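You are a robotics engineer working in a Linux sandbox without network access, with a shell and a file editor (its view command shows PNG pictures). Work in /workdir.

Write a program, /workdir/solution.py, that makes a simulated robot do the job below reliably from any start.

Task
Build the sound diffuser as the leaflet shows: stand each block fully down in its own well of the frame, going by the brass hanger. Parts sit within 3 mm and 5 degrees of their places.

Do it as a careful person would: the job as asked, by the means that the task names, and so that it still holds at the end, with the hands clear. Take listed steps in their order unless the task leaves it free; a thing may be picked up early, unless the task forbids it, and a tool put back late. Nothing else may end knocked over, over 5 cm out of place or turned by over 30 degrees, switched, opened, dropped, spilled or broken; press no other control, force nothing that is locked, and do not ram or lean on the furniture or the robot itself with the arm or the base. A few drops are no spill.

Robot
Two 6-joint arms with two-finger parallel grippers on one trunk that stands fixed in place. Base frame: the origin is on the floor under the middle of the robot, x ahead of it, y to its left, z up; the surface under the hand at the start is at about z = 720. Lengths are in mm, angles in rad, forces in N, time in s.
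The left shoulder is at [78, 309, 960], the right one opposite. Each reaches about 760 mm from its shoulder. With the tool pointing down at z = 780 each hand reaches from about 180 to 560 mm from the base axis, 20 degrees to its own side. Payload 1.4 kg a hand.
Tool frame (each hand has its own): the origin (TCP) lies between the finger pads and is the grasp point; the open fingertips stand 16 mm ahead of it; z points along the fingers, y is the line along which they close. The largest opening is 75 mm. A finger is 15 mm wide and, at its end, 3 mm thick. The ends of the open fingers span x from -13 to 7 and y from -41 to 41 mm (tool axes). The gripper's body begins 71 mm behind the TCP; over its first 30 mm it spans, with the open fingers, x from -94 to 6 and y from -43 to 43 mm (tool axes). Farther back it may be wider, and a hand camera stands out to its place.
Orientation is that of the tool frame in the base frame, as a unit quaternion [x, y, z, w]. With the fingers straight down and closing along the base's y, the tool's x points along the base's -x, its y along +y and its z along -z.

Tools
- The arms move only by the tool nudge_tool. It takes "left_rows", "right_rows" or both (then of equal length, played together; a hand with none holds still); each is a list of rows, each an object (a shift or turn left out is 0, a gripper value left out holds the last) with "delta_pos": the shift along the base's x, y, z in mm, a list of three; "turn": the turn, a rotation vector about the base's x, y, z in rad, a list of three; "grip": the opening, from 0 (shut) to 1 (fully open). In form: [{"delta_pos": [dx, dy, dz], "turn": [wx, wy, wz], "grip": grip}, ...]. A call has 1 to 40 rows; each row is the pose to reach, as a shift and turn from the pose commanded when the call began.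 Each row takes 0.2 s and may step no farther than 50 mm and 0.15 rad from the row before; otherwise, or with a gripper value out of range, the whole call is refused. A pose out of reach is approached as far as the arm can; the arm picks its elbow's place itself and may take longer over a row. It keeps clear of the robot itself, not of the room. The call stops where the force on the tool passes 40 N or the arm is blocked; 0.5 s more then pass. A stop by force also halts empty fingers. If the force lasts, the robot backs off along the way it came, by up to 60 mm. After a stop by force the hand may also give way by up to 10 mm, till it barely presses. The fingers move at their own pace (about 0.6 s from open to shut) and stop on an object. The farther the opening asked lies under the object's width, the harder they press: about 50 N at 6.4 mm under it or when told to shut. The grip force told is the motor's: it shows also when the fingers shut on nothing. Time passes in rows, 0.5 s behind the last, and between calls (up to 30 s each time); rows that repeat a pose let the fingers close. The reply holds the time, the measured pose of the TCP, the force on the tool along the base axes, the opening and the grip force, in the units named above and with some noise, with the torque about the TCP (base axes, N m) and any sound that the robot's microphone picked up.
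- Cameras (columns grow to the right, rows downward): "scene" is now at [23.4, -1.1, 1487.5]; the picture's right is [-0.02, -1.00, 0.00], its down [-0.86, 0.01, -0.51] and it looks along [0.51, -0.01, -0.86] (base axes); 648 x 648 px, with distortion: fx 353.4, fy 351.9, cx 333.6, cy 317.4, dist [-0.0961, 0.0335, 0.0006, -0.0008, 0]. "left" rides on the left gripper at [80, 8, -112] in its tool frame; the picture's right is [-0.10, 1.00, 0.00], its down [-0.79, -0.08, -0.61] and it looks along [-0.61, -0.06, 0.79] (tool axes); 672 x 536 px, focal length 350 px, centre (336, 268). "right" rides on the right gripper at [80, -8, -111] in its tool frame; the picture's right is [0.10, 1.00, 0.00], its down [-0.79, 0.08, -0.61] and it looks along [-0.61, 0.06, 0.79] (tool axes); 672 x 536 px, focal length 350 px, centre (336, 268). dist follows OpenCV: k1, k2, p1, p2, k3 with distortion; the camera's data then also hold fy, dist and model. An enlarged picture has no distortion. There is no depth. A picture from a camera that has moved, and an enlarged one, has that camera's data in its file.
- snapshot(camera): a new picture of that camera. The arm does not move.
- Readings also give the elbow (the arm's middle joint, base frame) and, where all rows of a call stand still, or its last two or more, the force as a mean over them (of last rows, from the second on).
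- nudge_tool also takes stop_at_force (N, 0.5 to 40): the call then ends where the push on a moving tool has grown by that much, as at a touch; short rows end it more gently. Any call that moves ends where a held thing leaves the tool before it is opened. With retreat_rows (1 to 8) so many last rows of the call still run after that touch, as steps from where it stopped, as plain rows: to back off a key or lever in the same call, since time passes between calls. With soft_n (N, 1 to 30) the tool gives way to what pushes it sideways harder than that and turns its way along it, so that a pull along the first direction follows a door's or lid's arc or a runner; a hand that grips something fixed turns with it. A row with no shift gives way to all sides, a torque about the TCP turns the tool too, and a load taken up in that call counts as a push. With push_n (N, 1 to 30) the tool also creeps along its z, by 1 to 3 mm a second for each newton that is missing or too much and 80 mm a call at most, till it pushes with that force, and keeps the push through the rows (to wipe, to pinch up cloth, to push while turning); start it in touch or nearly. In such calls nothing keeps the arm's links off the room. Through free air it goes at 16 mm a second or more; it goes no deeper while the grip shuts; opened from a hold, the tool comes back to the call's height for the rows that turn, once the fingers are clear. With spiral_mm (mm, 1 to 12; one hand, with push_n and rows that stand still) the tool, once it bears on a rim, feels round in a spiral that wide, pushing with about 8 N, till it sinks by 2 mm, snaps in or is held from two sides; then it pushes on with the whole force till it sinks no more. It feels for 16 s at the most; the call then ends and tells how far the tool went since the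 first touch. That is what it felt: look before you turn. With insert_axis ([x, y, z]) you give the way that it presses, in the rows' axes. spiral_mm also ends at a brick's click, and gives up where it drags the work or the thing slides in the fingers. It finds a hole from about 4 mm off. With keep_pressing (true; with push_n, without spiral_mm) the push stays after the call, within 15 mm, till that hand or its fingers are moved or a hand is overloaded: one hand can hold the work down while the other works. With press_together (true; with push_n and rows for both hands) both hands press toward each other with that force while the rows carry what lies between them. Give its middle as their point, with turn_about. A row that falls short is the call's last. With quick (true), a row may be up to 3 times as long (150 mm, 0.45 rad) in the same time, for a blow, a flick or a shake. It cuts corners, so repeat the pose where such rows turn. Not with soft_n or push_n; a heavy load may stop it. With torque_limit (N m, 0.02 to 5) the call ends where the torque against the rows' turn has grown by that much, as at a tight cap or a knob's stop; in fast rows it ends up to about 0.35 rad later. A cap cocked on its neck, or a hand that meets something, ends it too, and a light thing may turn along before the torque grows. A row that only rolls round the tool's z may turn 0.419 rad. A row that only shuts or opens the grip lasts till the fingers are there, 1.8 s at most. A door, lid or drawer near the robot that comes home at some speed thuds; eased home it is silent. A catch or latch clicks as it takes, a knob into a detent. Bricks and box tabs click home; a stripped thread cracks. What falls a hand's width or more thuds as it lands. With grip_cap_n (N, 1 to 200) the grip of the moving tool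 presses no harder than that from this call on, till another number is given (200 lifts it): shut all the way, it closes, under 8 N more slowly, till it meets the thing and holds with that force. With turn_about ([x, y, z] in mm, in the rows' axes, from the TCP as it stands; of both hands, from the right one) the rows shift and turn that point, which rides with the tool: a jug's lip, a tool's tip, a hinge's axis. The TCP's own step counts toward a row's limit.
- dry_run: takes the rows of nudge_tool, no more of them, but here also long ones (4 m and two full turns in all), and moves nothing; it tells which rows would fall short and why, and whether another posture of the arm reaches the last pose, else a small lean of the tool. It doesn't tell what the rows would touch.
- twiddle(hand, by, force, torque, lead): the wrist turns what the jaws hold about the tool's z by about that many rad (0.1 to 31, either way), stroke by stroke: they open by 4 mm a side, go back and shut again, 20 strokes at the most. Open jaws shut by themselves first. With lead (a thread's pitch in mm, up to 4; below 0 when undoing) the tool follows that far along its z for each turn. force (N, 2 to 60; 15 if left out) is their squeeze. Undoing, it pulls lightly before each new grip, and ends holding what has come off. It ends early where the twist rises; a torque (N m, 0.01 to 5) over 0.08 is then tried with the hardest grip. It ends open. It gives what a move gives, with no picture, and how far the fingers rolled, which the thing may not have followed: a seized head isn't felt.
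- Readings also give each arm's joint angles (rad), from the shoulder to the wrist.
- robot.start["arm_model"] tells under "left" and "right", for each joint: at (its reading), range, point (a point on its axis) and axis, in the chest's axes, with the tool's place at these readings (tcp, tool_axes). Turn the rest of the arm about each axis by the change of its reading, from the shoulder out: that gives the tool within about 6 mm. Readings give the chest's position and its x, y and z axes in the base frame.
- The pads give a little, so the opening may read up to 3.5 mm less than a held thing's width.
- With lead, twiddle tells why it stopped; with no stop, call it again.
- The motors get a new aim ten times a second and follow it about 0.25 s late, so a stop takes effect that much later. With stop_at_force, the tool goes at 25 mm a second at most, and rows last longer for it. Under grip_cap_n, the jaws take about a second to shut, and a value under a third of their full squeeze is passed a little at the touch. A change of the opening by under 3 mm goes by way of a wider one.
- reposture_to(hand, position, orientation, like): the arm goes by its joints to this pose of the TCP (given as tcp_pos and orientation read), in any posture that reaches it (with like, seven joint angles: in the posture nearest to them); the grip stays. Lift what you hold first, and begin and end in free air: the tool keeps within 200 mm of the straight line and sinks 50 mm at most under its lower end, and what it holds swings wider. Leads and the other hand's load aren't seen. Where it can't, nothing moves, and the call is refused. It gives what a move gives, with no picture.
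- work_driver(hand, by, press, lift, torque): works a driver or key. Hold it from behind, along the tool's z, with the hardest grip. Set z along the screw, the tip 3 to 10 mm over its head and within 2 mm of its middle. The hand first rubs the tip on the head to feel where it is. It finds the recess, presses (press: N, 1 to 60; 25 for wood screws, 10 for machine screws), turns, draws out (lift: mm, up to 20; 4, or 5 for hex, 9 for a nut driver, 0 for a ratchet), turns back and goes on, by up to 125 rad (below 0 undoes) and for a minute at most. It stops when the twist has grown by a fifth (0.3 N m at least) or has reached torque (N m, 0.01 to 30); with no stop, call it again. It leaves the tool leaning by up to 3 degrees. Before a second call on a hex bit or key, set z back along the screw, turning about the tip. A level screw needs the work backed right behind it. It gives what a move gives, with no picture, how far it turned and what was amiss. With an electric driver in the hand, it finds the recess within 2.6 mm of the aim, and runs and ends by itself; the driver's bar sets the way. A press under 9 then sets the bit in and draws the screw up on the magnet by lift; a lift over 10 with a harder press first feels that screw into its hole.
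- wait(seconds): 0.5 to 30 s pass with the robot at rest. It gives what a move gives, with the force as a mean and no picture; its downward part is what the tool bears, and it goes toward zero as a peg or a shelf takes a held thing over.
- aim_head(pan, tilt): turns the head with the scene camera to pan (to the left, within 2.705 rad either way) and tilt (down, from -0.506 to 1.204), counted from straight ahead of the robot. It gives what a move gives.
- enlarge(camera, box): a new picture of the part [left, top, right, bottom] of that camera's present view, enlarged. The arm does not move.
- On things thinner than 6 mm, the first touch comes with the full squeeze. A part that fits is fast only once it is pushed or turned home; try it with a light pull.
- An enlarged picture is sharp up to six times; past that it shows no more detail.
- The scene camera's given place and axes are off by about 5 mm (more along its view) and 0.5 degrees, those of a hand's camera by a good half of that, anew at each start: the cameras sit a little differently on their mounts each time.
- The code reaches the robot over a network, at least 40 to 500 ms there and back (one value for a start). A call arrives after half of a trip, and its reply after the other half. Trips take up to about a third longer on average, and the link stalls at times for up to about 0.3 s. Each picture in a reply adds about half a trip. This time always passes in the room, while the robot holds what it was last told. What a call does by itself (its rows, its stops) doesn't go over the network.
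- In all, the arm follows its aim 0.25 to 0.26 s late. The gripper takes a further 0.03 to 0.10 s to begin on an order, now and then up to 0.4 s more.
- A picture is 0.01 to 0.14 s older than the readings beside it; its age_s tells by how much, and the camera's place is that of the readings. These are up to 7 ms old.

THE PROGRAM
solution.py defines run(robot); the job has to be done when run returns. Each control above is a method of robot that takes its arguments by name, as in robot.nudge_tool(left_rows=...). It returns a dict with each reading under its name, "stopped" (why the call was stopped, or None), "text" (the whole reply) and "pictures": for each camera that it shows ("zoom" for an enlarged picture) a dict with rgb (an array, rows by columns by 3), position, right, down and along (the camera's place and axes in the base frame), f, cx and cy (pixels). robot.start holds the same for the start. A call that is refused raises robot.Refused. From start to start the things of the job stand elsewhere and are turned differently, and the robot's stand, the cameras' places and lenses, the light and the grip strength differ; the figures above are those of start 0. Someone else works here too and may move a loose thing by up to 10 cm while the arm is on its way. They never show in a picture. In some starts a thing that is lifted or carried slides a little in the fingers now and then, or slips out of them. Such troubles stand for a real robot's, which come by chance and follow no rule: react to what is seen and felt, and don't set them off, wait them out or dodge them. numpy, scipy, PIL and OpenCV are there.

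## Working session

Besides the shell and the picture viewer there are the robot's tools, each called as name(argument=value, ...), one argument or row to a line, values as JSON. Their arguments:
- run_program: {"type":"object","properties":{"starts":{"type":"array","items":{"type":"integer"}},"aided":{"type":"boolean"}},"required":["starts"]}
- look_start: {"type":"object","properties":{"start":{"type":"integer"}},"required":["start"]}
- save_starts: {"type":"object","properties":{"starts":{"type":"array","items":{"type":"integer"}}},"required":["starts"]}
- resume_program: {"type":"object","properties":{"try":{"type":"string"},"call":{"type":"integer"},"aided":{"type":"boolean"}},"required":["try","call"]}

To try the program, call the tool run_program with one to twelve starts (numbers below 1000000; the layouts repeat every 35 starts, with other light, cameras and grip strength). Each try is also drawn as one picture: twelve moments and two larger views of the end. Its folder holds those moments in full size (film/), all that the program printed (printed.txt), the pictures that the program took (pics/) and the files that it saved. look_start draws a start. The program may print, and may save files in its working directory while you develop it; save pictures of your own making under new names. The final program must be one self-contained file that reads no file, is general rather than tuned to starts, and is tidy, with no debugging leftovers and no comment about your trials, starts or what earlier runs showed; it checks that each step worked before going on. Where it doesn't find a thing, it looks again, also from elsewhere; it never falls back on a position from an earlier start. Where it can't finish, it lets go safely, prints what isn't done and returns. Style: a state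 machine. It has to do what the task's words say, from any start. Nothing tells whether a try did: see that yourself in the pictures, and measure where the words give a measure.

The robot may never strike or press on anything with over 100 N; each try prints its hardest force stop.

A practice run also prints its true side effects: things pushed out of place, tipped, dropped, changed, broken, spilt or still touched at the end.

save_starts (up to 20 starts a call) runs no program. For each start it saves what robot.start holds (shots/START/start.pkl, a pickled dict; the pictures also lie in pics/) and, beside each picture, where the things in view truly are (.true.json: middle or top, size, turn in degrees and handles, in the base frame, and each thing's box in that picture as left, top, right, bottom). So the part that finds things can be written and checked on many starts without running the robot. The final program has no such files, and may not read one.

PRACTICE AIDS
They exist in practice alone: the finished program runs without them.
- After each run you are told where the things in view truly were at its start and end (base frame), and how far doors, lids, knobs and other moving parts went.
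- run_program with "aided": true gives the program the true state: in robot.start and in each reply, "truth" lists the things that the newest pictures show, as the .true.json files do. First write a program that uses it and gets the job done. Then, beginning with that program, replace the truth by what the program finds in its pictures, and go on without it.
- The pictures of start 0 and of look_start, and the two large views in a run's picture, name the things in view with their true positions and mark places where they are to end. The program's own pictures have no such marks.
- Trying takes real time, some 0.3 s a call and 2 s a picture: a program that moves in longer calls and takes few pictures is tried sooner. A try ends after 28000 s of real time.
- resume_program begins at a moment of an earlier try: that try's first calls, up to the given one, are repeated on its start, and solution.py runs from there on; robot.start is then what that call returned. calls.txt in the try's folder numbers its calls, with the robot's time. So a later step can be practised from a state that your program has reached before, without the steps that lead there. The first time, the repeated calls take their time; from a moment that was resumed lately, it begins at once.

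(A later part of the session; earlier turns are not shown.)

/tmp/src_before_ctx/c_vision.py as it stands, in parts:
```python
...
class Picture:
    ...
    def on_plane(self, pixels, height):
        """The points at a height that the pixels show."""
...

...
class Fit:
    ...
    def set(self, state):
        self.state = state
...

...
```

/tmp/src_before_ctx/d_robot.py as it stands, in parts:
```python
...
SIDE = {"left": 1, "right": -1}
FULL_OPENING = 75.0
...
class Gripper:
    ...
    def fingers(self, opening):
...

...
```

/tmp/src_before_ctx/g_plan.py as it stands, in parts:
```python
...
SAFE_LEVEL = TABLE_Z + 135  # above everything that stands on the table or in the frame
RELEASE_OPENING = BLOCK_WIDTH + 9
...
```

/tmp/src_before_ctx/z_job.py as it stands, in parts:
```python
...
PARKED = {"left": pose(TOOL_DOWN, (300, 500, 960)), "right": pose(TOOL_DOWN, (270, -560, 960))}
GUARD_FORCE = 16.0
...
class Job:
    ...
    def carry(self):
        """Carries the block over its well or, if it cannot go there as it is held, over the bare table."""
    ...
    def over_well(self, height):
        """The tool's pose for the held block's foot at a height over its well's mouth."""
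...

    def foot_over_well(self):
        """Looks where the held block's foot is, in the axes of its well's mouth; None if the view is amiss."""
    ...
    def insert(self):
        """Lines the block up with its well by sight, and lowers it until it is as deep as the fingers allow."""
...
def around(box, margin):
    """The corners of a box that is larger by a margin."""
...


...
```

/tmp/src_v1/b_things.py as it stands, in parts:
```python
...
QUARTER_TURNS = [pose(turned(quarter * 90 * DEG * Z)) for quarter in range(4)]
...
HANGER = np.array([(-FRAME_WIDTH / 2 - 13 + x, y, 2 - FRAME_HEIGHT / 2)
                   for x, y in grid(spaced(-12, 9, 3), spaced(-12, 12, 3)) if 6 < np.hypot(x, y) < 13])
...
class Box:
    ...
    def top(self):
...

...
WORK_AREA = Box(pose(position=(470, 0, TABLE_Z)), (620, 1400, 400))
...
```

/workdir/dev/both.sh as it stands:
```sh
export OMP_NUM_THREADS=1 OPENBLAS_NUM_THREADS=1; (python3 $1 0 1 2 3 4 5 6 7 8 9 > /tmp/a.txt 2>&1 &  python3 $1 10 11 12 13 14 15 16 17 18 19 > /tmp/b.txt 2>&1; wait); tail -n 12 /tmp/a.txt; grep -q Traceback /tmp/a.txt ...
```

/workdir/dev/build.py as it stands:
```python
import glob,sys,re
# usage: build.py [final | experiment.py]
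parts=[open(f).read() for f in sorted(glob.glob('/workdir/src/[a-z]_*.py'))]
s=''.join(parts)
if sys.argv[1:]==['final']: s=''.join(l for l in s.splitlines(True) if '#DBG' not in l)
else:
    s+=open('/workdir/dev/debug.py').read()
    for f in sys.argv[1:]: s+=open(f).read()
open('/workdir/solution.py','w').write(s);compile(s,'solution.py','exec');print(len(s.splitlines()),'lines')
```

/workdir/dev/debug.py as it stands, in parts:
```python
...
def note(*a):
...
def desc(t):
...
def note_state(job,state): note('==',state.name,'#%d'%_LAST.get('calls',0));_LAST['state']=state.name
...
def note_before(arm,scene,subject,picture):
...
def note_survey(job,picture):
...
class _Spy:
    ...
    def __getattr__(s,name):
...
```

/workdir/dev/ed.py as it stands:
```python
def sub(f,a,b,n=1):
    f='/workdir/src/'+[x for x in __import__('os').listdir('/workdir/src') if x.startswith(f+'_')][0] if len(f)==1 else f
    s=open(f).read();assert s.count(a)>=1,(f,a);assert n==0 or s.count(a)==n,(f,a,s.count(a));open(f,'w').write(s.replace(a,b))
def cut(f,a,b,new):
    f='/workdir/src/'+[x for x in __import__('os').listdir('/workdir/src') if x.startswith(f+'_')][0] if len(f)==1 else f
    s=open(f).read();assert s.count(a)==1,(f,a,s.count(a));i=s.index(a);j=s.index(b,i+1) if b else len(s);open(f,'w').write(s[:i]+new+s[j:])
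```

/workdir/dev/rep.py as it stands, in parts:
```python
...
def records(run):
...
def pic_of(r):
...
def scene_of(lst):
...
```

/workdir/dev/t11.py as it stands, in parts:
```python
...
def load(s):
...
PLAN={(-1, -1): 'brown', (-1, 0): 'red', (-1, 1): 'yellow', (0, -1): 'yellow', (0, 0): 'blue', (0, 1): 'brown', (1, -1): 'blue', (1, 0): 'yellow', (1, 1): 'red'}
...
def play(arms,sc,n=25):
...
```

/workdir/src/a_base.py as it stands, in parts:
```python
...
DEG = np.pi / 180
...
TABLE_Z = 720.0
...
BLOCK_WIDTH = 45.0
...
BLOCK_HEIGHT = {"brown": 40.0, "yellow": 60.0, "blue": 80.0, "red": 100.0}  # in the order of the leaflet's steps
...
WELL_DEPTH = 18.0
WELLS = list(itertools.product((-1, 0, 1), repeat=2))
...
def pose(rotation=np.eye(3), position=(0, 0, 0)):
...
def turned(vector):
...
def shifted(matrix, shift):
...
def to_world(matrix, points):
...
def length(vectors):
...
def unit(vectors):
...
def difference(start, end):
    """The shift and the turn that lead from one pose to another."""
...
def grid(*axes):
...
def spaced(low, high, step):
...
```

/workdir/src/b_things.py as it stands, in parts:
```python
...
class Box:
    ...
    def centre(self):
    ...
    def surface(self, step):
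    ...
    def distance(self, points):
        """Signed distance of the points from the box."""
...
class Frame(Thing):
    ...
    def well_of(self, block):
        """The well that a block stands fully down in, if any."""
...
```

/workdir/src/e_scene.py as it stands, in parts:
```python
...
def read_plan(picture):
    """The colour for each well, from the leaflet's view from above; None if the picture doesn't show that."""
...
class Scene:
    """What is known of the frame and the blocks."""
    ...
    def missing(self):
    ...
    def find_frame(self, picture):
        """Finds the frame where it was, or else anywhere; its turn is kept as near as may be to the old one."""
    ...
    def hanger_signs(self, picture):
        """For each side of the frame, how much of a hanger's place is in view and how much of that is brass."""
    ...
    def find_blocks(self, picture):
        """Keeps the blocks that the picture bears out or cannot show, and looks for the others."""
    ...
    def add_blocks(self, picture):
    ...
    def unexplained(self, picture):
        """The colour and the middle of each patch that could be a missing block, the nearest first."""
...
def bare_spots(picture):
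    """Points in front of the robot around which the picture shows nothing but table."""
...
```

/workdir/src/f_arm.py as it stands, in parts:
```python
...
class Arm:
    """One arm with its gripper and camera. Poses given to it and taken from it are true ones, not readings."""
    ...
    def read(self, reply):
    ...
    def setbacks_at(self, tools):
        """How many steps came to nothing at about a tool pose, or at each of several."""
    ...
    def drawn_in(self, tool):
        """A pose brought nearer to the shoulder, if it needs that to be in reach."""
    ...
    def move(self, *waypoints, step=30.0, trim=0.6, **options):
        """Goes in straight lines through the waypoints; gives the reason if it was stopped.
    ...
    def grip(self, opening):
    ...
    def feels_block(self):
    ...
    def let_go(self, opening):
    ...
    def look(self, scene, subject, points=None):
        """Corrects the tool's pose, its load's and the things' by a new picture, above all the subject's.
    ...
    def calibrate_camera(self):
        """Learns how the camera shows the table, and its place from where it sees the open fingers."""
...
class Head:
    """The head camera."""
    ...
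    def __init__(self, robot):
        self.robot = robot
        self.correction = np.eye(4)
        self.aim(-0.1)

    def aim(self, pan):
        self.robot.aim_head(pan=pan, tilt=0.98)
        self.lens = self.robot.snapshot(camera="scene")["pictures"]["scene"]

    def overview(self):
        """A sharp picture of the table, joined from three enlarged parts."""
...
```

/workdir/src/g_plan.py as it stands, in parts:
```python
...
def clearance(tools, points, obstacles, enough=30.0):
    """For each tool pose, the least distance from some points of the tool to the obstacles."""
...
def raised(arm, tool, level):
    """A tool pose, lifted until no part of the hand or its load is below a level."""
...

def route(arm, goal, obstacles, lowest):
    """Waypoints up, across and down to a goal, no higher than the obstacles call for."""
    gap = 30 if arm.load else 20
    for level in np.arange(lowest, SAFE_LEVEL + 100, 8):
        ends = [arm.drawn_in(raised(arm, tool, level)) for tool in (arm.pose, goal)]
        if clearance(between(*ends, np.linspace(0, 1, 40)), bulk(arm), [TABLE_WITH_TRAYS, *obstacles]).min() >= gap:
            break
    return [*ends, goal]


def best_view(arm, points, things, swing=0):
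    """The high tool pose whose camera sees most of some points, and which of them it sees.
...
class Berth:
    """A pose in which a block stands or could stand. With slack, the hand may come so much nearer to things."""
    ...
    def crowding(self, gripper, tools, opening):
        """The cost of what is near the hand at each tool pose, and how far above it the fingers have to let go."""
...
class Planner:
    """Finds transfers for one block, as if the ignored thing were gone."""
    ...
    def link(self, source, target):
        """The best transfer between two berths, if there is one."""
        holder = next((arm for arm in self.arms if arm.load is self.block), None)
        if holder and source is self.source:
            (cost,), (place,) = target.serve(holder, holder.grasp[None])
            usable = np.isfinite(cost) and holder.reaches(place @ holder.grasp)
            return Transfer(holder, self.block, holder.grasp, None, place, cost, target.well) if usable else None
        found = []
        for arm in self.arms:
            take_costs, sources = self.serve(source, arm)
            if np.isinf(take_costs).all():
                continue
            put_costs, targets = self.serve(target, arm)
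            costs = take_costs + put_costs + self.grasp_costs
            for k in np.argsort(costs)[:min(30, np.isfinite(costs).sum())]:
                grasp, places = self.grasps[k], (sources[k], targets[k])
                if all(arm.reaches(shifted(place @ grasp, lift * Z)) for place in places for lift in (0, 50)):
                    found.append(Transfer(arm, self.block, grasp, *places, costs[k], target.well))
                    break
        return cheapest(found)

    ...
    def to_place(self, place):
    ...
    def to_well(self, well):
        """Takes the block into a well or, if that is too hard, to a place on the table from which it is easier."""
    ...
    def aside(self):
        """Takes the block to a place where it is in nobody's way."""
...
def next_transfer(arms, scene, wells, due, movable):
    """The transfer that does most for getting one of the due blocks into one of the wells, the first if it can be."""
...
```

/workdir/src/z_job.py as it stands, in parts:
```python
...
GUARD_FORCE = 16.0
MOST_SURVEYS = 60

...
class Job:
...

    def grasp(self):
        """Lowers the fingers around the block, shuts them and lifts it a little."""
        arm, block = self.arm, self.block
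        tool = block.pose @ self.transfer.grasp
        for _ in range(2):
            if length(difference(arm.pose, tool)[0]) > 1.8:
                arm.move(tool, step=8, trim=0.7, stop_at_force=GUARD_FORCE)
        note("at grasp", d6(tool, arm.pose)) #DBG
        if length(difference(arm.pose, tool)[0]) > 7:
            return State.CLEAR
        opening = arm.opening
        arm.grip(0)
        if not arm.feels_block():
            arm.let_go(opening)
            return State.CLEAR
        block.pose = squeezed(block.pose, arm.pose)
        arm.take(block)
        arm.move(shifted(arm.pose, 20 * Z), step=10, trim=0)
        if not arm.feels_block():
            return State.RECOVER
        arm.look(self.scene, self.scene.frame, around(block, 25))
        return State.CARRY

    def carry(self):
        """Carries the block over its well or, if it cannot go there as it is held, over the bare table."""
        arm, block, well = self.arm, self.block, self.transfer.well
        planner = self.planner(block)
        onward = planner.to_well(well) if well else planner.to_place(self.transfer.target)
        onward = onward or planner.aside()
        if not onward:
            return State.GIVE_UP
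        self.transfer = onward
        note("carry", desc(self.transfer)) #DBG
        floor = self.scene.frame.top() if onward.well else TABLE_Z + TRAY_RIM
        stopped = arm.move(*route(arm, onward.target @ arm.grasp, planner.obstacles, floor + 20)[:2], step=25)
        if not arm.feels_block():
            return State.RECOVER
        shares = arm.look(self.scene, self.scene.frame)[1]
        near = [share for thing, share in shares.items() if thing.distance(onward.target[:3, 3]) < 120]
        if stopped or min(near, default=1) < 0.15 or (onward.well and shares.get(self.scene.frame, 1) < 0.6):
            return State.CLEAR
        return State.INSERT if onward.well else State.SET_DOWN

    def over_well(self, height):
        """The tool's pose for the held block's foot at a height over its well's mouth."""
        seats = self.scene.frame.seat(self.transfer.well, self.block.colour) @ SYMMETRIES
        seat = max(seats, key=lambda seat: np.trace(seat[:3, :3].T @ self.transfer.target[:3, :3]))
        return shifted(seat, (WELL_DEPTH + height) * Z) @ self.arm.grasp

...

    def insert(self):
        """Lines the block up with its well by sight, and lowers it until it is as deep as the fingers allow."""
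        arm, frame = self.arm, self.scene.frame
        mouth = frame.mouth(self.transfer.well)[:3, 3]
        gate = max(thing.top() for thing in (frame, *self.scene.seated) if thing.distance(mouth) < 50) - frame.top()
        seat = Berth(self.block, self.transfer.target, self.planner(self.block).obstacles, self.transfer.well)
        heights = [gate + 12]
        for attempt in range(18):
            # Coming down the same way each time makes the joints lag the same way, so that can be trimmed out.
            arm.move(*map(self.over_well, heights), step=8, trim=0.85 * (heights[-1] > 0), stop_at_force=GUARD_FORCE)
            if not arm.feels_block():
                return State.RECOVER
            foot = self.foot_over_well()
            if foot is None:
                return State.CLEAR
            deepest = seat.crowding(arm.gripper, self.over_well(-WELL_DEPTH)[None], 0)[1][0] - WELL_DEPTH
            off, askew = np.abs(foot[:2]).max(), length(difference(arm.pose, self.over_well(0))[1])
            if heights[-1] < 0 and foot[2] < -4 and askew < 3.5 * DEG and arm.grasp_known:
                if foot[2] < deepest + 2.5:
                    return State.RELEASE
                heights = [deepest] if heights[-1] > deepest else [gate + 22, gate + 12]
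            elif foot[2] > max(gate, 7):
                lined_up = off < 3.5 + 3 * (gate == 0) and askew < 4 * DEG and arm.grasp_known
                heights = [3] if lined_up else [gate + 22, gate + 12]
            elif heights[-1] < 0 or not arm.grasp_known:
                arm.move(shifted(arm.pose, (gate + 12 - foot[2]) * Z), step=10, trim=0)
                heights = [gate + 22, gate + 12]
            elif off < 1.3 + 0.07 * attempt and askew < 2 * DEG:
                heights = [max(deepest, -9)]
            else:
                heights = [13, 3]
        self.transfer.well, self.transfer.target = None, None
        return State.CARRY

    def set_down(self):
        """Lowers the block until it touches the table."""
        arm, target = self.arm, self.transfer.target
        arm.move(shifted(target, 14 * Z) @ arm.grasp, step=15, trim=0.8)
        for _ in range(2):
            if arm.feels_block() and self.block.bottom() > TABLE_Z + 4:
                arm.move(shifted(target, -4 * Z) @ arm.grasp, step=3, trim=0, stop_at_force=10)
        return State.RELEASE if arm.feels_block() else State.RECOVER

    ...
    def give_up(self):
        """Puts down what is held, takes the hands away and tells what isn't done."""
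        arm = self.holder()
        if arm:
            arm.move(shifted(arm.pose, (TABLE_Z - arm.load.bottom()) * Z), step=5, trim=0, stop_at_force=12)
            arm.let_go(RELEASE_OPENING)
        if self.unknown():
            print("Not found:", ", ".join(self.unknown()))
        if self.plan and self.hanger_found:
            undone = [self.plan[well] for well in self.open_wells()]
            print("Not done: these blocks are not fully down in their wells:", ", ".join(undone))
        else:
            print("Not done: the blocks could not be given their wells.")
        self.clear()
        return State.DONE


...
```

```bash
cd /workdir && python3 - <<'E'
exec(open('dev/ed.py').read())
sub('f','''        self.aim(-0.1)

    def aim(self, pan):
        self.robot.aim_head(pan=pan, tilt=0.98)
''','''        self.aim()

    def aim(self, pan=-0.1, tilt=0.98):
        self.robot.aim_head(pan=pan, tilt=tilt)
''')
cut('z','MOST_SURVEYS = 60','    def grasp(self):','''MOST_STEPS = 500

State = enum.Enum("State", "CLEAR SURVEY SEARCH CHOOSE CALIBRATE APPROACH GRASP SHOVE CARRY INSERT SET_DOWN RELEASE "
                           "RECOVER GIVE_UP DONE")


class Job:
    """The state machine. Each state is the method of its name, and gives the next state."""

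    def __init__(self, robot):
        self.robot = robot
        self.arms = [Arm(robot, hand) for hand in SIDE]
        self.head = Head(robot)
        self.scene = Scene()
        self.plan = None  # the colour for each well
        self.hanger_found = False
        self.sides_seen = np.zeros(4)  # how much of a hanger's place has been seen at each side of the frame
        self.suspects = []  # points where a missing block may be
        self.searched_for = None
        self.transfer = None

    def run(self):
        state, steps = State.CLEAR, 0
        while state is not State.DONE:
            note_state(self, state) #DBG
            steps += 1
            try:
                state = getattr(self, state.name.lower())()
            except self.robot.Refused as refusal:
                print(f"The robot refused a call: {refusal}")
                state, steps = State.DONE if state is State.GIVE_UP else State.CLEAR, steps + 20
            if steps > MOST_STEPS and state in (State.CLEAR, State.CHOOSE, State.CARRY):
                state = State.GIVE_UP

    # -------- what there is to do

    @property
    def arm(self):
        return self.transfer.arm

    @property
    def block(self):
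        return self.transfer.block

    @property
    def obstacles(self):
        return [thing for thing in self.scene.things if thing is not self.block]

    def holder(self):
        return next((arm for arm in self.arms if arm.load), None)

    def open_wells(self):
        """The wells that lack their block, in the leaflet's order and, within a step, from the back."""
        right = [block.well for block in self.scene.seated if block.colour == self.plan[block.well]]
        return sorted(set(WELLS) - set(right),
                      key=lambda well: (BLOCK_HEIGHT[self.plan[well]], -self.scene.frame.mouth(well)[0, 3]))

    def unknown(self):
        """The names of the things that have not been found."""
        if not self.scene.frame:
            return ["frame"]
        return (["leaflet's plan"] * (not self.plan) + ["hanger"] * (not self.hanger_found)
                + [f"{colour} block" for colour in self.scene.missing()])

    def read_directions(self, picture):
        """Takes from a picture what is still unknown of the leaflet's plan and of the hanger's side."""
        self.plan = self.plan or read_plan(picture)
        if not self.hanger_found:
            seen, brass = self.scene.hanger_signs(picture).T
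            note("hanger", seen, brass) #DBG
            self.sides_seen = np.maximum(self.sides_seen, seen)
            if brass.max() > 0.3 + np.sort(brass)[-2]:
                self.set_hanger(brass.argmax())

    def set_hanger(self, side):
        self.hanger_found = True
        self.scene.frame.pose = self.scene.frame.pose @ QUARTER_TURNS[side]
        for block in self.scene.seated:
            block.well = self.scene.frame.well_of(block)

    def hiding_places(self):
        """Groups of points to look at for what is unknown, the likeliest first."""
        frame = self.scene.frame
        if frame and not self.hanger_found:
            yield to_world(frame.pose @ QUARTER_TURNS[self.sides_seen.argmin()], HANGER)
        for point in self.suspects:
            yield point + grid((-30, 0, 30), (-30, 0, 30), (0, 30))
        for point in grid((650, 480, 310), (-150, 150, -450, 450), [TABLE_Z + 40]):
            yield point + grid(spaced(-80, 80, 40), spaced(-140, 140, 40), [0])

    def travel(self, arm, goal):
        """Takes a hand to a pose by a way that passes over everything; gives the reason if it was stopped."""
        return arm.move(*route(arm, goal, [], SAFE_LEVEL), step=40)

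    def park(self, arm):
        for _ in range(3):
            if length(difference(arm.pose, PARKED[arm.hand])[0]) > 30:
                self.travel(arm, PARKED[arm.hand])

    def set_back(self):
        """Remembers that the block could not be taken in this way, and starts over."""
        self.arm.setbacks.append(self.transfer.source @ self.transfer.grasp)
        return State.CLEAR

    # -------- states

    def clear(self):
        """Takes the hands up and out of the head camera's view."""
        for arm in self.arms:
            self.park(arm)
        return State.RECOVER if self.holder() and not self.holder().feels_block() else State.SURVEY

    def survey(self):
        """Finds everything afresh with the head camera."""
        picture, scene = self.head.overview(), self.scene
        note_before(None, scene, None, picture) #DBG
        before = scene.frame and scene.frame.pose
        scene.find_frame(picture)
        if scene.frame:
            scene.find_blocks(picture)
            if before is None:
                self.head.calibrate(picture, scene)
            elif length(difference(before, scene.frame.pose)[1]) > 20 * DEG:
                self.hanger_found, self.sides_seen = False, np.zeros(4)
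            self.read_directions(picture)
            self.suspects = [picture.on_plane(pixel, TABLE_Z + 40) for _, pixel in scene.unexplained(picture)]
        scene.bare_spots = bare_spots(picture)
        note_survey(self, picture) #DBG
        if not self.unknown():
            self.searched_for = None
        return State.SEARCH if self.unknown() not in ([], self.searched_for) else State.CHOOSE

    def search(self):
        """Looks from elsewhere for what the survey has not shown."""
        for picture in self.other_views():
            if self.scene.frame or self.scene.find_frame(picture):
                self.scene.add_blocks(picture)
                self.read_directions(picture)
            if not self.unknown():
                break
        if not self.hanger_found and (self.sides_seen > 0.5).sum() == 3:
            self.set_hanger(self.sides_seen.argmin())
        self.searched_for = self.unknown()
        self.head.aim()
        for arm in self.arms:
            self.park(arm)
        return State.CHOOSE

    def other_views(self):
        """Pictures with the head turned, and then from the free hands."""
        for pan, tilt in ((-0.1, 0.75), (0.5, 1.0), (-0.7, 1.0)):
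            self.head.aim(pan, tilt)
            yield self.head.overview()
        for points, arm in itertools.product(self.hiding_places(), reversed(self.arms)):
            tool, seen = best_view(arm, points, self.scene.things)
            if not arm.load and seen.mean() > 0.15:
                self.learn_arm(arm)
                self.travel(arm, tool)
                yield arm.look(self.scene, self.scene.frame)[0] if self.scene.frame else arm.picture()
                self.park(arm)

    def choose(self):
        """Decides on the next transfer."""
        if not (self.plan and self.hanger_found):
            return State.GIVE_UP
        if self.holder():
            return State.CARRY
        wells = self.open_wells()
        if not wells:
            return State.DONE
        colour = self.plan[wells[0]]
        movable = [block for block in self.scene.blocks if not block.well or block.well in wells]
        self.transfer = next_transfer(self.arms, self.scene, [well for well in wells if self.plan[well] == colour],
                                      [block for block in movable if block.colour == colour], movable)
        if not self.transfer:
            return State.GIVE_UP
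        note("plan", desc(self.transfer)) #DBG
        self.block.pose = self.transfer.source
        return State.APPROACH if self.arm.table else State.CALIBRATE

    def calibrate(self):
        """Before an arm's first transfer: learns how it is off its readings, then plans again with that."""
        self.learn_arm(self.arm)
        self.park(self.arm)
        return State.CHOOSE

    def learn_arm(self, arm):
        if arm.table:
            return
        arm.grip(FULL_OPENING)
        things = sorted(self.scene.things or [WORK_AREA], key=lambda thing: length(thing.centre - arm.linkage.base))
        for subjects, swing in ((things[:3], 0), ([self.scene.frame or WORK_AREA], -20), (things, 20)):
            points = np.concatenate([around(thing, 5) for thing in subjects])
            self.travel(arm, best_view(arm, points, [], swing * arm.linkage.side)[0])
            arm.calibrate_camera()
            if self.scene.frame:
                arm.look(self.scene, self.scene.frame)

    def looks_as_planned(self):
        """Looks whether the block to be taken and its neighbours are where the transfer expects them."""
        arm, block = self.arm, self.block
        shares = arm.look(self.scene, block)[1]
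        shift, turn = difference(self.transfer.source, block.pose)
        gone = [thing for thing in shares if shares[thing] < 0.15 and thing.distance(block.centre) < 180]
        if gone and not arm.setbacks_at(block.pose @ self.transfer.grasp):
            return False
        return shares.get(block, 1) > 0.45 and length(shift) < 15 and length(turn) < 12 * DEG

    def fly_over(self):
        """Takes the open hand to where it sees the block from above; tells whether all is as planned."""
        tool = self.block.pose @ self.transfer.grasp
        over = raised(self.arm, tool, max(SAFE_LEVEL - 10, self.block.top() + 40))
        back = tool[:3, 2] * (1, 1, 0) * (over - tool)[2, 3] * 0.7
        self.arm.grip(FULL_OPENING)
        return not self.travel(self.arm, self.arm.drawn_in(shifted(over, -back))) and self.looks_as_planned()

    def approach(self):
        """Brings the fingers just over the block, looking on the way whether it is still there."""
        arm, block, grasp = self.arm, self.block, self.transfer.grasp
        if not self.fly_over():
            return self.set_back()
        gap = clearance((block.pose @ grasp)[None], arm.gripper.fingers(BLOCK_WIDTH), self.obstacles)[0]
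        spare = np.clip(gap / 2, 3.5, 12)
        opening = BLOCK_WIDTH + 2 * spare if self.transfer.push is None else 0
        waypoints = route(arm, raised(arm, block.pose @ grasp, block.top() + 10), self.obstacles, block.top() + 30)
        for _ in range(5):
            if arm.move(*waypoints, step=15, trim=0.8, opening=opening) or not self.looks_as_planned():
                break
            shift, turn = difference(arm.pose, block.pose @ grasp)
            across = abs(shift[:2] @ arm.pose[:2, 1])
            if across < 0.4 * spare and length(shift[:2]) < 6 and length(turn) < 3 * DEG:
                return State.GRASP if self.transfer.push is None else State.SHOVE
            hover = raised(arm, block.pose @ grasp, block.top() + 10)
            waypoints = [shifted(hover, 10 * Z), hover]
        return self.set_back()

    def shove(self):
        """Lowers the shut fingers beside the block and pushes it gently."""
        arm, push = self.arm, self.transfer.push
        start = self.block.pose @ self.transfer.grasp
        arm.move(start, step=8, trim=0.7, stop_at_force=GUARD_FORCE)
        if length(difference(arm.pose, start)[0]) < 8:
            arm.move(shifted(start, push), step=8, trim=0, stop_at_force=GUARD_FORCE)
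            arm.move(shifted(arm.pose, 4 * Z - 10 * unit(push)), trim=0)
        return self.set_back()

''')
sub('z','''        if length(difference(arm.pose, tool)[0]) > 7:
            return State.CLEAR''','''        if length(difference(arm.pose, tool)[0]) > 7:
            return self.set_back()''')
sub('z','''            arm.let_go(opening)
            return State.CLEAR''','''            arm.let_go(opening)
            return self.set_back()''')
cut('z','    def carry(self):','    def over_well','''    def carry(self):
        """Carries the block over its well or, if it cannot well go there as it is held, over the bare table."""
        arm, well, place = self.arm, self.transfer.well, self.transfer.target
        planner = Planner(self.arms, self.scene, self.block, slack=MOST_SLACK)
        onward = planner.to_well(well) if well else planner.to_place(place)
        if not onward or onward.cost > 2 * EASY:
            onward = planner.aside() or onward
        if not onward:
            return State.GIVE_UP
        self.transfer = onward
        note("carry", desc(self.transfer)) #DBG
        stopped = arm.move(*route(arm, onward.target @ arm.grasp, self.obstacles, TABLE_Z + 40)[:2], step=25)
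        if not arm.feels_block():
            return State.RECOVER
        shares = arm.look(self.scene, self.scene.frame)[1]
        near = [share for thing, share in shares.items() if thing.distance(onward.target[:3, 3]) < 120]
        changed = min(near, default=1) < 0.15 or onward.well and shares.get(self.scene.frame, 1) < 0.6
        if stopped or changed and not arm.setbacks_at(onward.target @ arm.grasp):
            arm.setbacks.append(onward.target @ arm.grasp)
            return State.CLEAR
        if not arm.grasp_known:
            return State.CARRY
        return State.INSERT if onward.well else State.SET_DOWN

''')
cut('z','    def insert(self):','    def set_down','''    def insert(self):
        """Lines the block up with its well by sight, and lowers it until it is as deep as the fingers allow."""
        arm, frame = self.arm, self.scene.frame
        mouth = frame.mouth(self.transfer.well)[:3, 3]
        gate = max(thing.top() for thing in (frame, *self.scene.seated) if thing.distance(mouth) < 50) - frame.top()
        seat = Berth(self.block, self.transfer.target, self.obstacles, self.transfer.well)
        heights, from_above = [gate + 12], [gate + 22, gate + 12]
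        for attempt in range(16):
            # Coming down the same way each time makes the joints lag the same way, so that can be trimmed out.
            arm.move(*map(self.over_well, heights), step=8, trim=0.85 * (heights[-1] > 0), stop_at_force=GUARD_FORCE)
            if not arm.feels_block():
                return State.RECOVER
            foot = self.foot_over_well()
            if foot is None or not arm.grasp_known:
                break
            drop = seat.crowding(arm.gripper, self.over_well(-WELL_DEPTH)[None], RELEASE_OPENING)[1][0]
            deepest = drop - WELL_DEPTH
            off, askew = np.abs(foot[:2]).max(), length(difference(arm.pose, self.over_well(0))[1])
            if heights[-1] < 0 and foot[2] < -4 and askew < 3.5 * DEG:
                if foot[2] < min(deepest + 4, -7):
                    return State.RELEASE
                heights = [deepest] if heights[-1] > deepest else from_above
            elif foot[2] > max(gate, 7):
                heights = [gate + 4, 3] if off < 6 and askew < 4 * DEG else from_above
            elif heights[-1] < 0:
                arm.move(shifted(arm.pose, (gate + 12 - foot[2]) * Z), step=10, trim=0)
                heights = from_above
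            elif off < 1.3 + 0.07 * attempt and askew < 2 * DEG:
                heights = [max(deepest, -9)]
            else:
                heights = [13, 3]
        arm.setbacks.append(self.over_well(-WELL_DEPTH))
        arm.move(shifted(arm.pose, 20 * Z), step=10, trim=0)
        return State.CLEAR if foot is None else State.CARRY

''')
sub('z','''        self.clear()
        return State.DONE''','''        for arm in self.arms:
            self.park(arm)
        return State.DONE''')
E
python3 dev/build.py
```

```text
2087 lines
```

```bash
cd /workdir && python3 - <<'E'
exec(open('dev/ed.py').read())
sub('g','''def route(arm''','''def drawn_off(arm, tool, level):
    """A tool pose, moved up along the flats of the fingers until no part of the hand is below a level."""
    up = Z - tool[2, 1] * tool[:3, 1]
    return shifted(tool, up / up[2] * (raised(arm, tool, level) - tool)[2, 3])


def route(arm''')
cut('z','        waypoints = route(arm, raised(arm, block.pose @ grasp, block.top() + 10)','        return self.set_back()\n\n    def shove','''        waypoints = route(arm, drawn_off(arm, block.pose @ grasp, block.top() + 10), self.obstacles, block.top() + 30)
        for _ in range(5):
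            if arm.move(*waypoints, step=15, trim=0.8, opening=opening) or not self.looks_as_planned():
                break
            hover = drawn_off(arm, block.pose @ grasp, block.top() + 10)
            shift, turn = difference(arm.pose, hover)
            if abs(shift @ arm.pose[:3, 1]) < 0.4 * spare and length(shift[:2]) < 6 and length(turn) < 3 * DEG:
                return State.GRASP if self.transfer.push is None else State.SHOVE
            waypoints = [shifted(hover, 10 * Z), hover]
''')
sub('z','''        arm.setbacks.append(self.over_well(-WELL_DEPTH))
        arm.move(''','''        else:
            arm.setbacks += [self.over_well(-WELL_DEPTH)] * 3
        arm.setbacks.append(self.over_well(-WELL_DEPTH))
        arm.move(''')
E
cat > dev/sab.py <<'E'
class _Sab(_Spy):
    def nudge_tool(s,**k):
        call=_Spy.__getattr__(s,'nudge_tool');key='left_rows' if 'left_rows' in k else 'right_rows';rows=k[key]
        if 'rng' not in _LAST: _LAST['rng']=np.random.default_rng(int(abs(np.asarray(s.start['pictures']['scene']['rgb']).sum())));_LAST['drops']=0
        if _LAST.get('state')=='CARRY' and len(rows)>6 and _LAST['drops']<6 and _LAST['rng'].random()<0.38:
            _LAST['drops']+=1;n=int(_LAST['rng'].integers(0,len(rows)-3));note('SABOTAGE',n,len(rows));rows=[dict(r) for r in rows[:n+2]]
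            for r in rows[n:]: r['grip']=0.75
            call(**{key:rows});r=dict(call(**{key:[{'grip':0}]}));r['stopped']='sabotage';return r
        return call(**k)
def run(robot): Job(_Sab(robot)).run()
E
cat > dev/t13.py <<'E'
# t13.py run:n  plan onward from a recorded survey
exec(open('/workdir/dev/rep.py').read())
MAIN=False
exec(open('/workdir/dev/t11.py').read().split('\n',1)[1])
for a in sys.argv[1:]:
    run,_,n=a.partition(':');rs=[r for r in records(run) if r['kind']=='survey' and (not n or r['n']==int(n))]
    r=rs[-1];sc=scene_of(r['after']);p=pic_of(r);sc.bare_spots=bare_spots(p);t0=time.time()
    print(a,[(b.colour,b.centre.round(),b.pose[:3,2].round(2)) for b in sc.loose if b.tilt()>0.1])
    print(play([Arm(_R,h) for h in SIDE],sc,5),time.time()-t0)
E
python3 dev/t13.py 011_start3; python3 dev/build.py
```

```text
011_start3 [('red', array([610., 198., 751.]), array([0.48, 0.88, 0.  ]))]
reL>(l55 d50 x0 c11.8) reR(l45 d8 x0 c3.0) 1.7450616359710693
2094 lines
```

```bash
cd /workdir && cat > dev/t14.py <<'E'
MAIN=False
exec(open('/workdir/dev/t11.py').read())
for s in [int(a) for a in sys.argv[1:]]:
  rng=np.random.default_rng(s);res=[]
  for rep in range(3):
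    arms,sc=load(s);t0=time.time()
    if not sc.frame or len(sc.blocks)<9: continue
    order=sorted(WELLS,key=lambda w:(BLOCK_HEIGHT[PLAN[w]],-sc.frame.mouth(w)[0,3]));k=rng.choice([1,4,6,8])
    for w in order[:k]:
        b=rng.choice([b for b in sc.loose if b.colour==PLAN[w]]);b.pose=sc.frame.seat(w,b.colour);b.well=w
    b=[b for b in sc.loose if b.colour==PLAN[order[k]]][0];c0=b.centre.copy();u=rng.random()
    while True:
        p=c0+rng.random()*(sc.frame.centre-c0)+rng.normal(size=3)*45;p[2]=742.5
        b.pose=pose(turned(rng.uniform(0,6.3)*Z)@turned(90*DEG*Y),p)
        if p[0]<690 and min(t.distance(b.surface(8)).min() for t in sc.things if t is not b)>0: break
    out=[]
    for it in range(6):
        o=play(arms,sc,1);out.append(o)
        if 'FAIL' in o or b.well: break
    res.append('%s %.0fs '%(p[:2].round().astype(int),time.time()-t0)+' '.join(x.split('(')[0]+x.split()[-1][:-1] for x in out))
  print(s,' | '.join(res),flush=True)
E
time bash dev/both.sh dev/t14.py
```

```text
0 [ 482 -322] 2s reRc5.8 | [ 498 -275] 2s reRc5.7 | [616  -7] 2s reL>c6.8 reRc0.0
1 [467  11] 3s yeL>c7.3 yeRc0.0 | [579  60] 6s yeLPUSHc2.2 yeL>c7.4 yeRc0.0 | [ 365 -274] 3s yeRc5.8
2 [608   5] 3s reL>c8.2 reRc0.0 | [ 515 -268] 5s reR>c17.1 reRc5.9 | [624  98] 4s blL>c8.7 blRc1.4
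3 [640  89] 3s reL>c13.1 reRc2.9 | [486  43] 6s brR>c10.8 brRc1.8 | [491  37] 6s brR>c14.7 brLc6.8
4 [580 143] 3s blLc7.6 | [604 102] 3s reL>c7.3 reRc0.5 | [643 142] 7s reLPUSHc3.7 reL>c7.7 reRc0.5
5 [ 521 -343] 3s blR>c9.1 blRc1.7 | [533  33] 7s blLPUSHc3.4 blL>c9.7 blRc1.7 | [586 105] 6s reLPUSHc3.1 reL>c7.3 reRc0.1
6 [474 138] 3s yeLc6.6 | [676  95] 2s reL>c8.9 reRc0.1 | [ 555 -227] 6s reR>c12.5 blR>c10.0 blRc1.5
7 [534  36] 2s reL>c6.9 reRc0.0 | [ 410 -267] 7s yeR>c12.7 brR>c10.3 brRc1.2 | [574  59] 2s reLc7.0
8 [ 578 -235] 6s reR>c8.4 blRc5.9 | [493  39] 3s yeL>c8.1 yeRc0.2 | [400 -17] 2s yeLc6.0
9 [ 294 -294] 2s yeRc6.0 | [496  53] 13s yeL>c13.5 brLc9.1 | [574 120] 2s reRc6.5
10 [559  20] 2s reRc7.2 | [ 468 -258] 8s reR>c8.7 blRc6.2 | [506  29] 3s yeL>c12.4 yeRc0.2
11 [ 418 -171] 5s yeR>c16.7 brR>c10.7 brRc1.2 | [532 103] 5s blL>c8.8 blRc1.5 | [555 141] 4s blL>c10.0 blRc1.5
12 [ 489 -376] 5s blR>c9.8 blRc1.4 | [ 433 -457] 3s brR>c10.4 brRc1.3 | [601  44] 3s reL>c11.0 reRc0.0
13 [619 177] 2s reL>c6.8 reRc0.0 | [372  44] 5s brL>c10.4 brRc1.3 | [412  85] 3s yeLc6.9
14 [ 364 -105] 6s brRc6.9 | [521 -20] 4s brRc9.3 | [ 482 -322] 3s yeR>c7.3 yeRc0.0
15 [ 532 -303] 1s reRc5.7 | [ 558 -372] 4s blRc7.5 | [ 493 -348] 2s reRc6.0
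16 
17 [ 555 -389] 4s reR>c11.1 blR>c8.6 blRc1.8 | [597 137] 4s blL>c9.6 blRc1.8 | [ 561 -269] 3s brR>c10.7 brRc1.6
18 [ 492 -154] 2s reRc6.1 | [575 180] 3s blL>c9.6 blRc2.8 | [510 114] 2s blLc7.1
19 [ 465 -251] 5s reR>c10.7 blR>c8.2 blRc1.5 | [388 -95] 2s yeRc6.3 | [ 529 -298] 2s reRc5.7
real	2m3.816s
user	3m18.325s
sys	0m11.078s
```

```bash
cd /workdir && python3 dev/build.py dev/sab.py
```

```text
2104 lines
```

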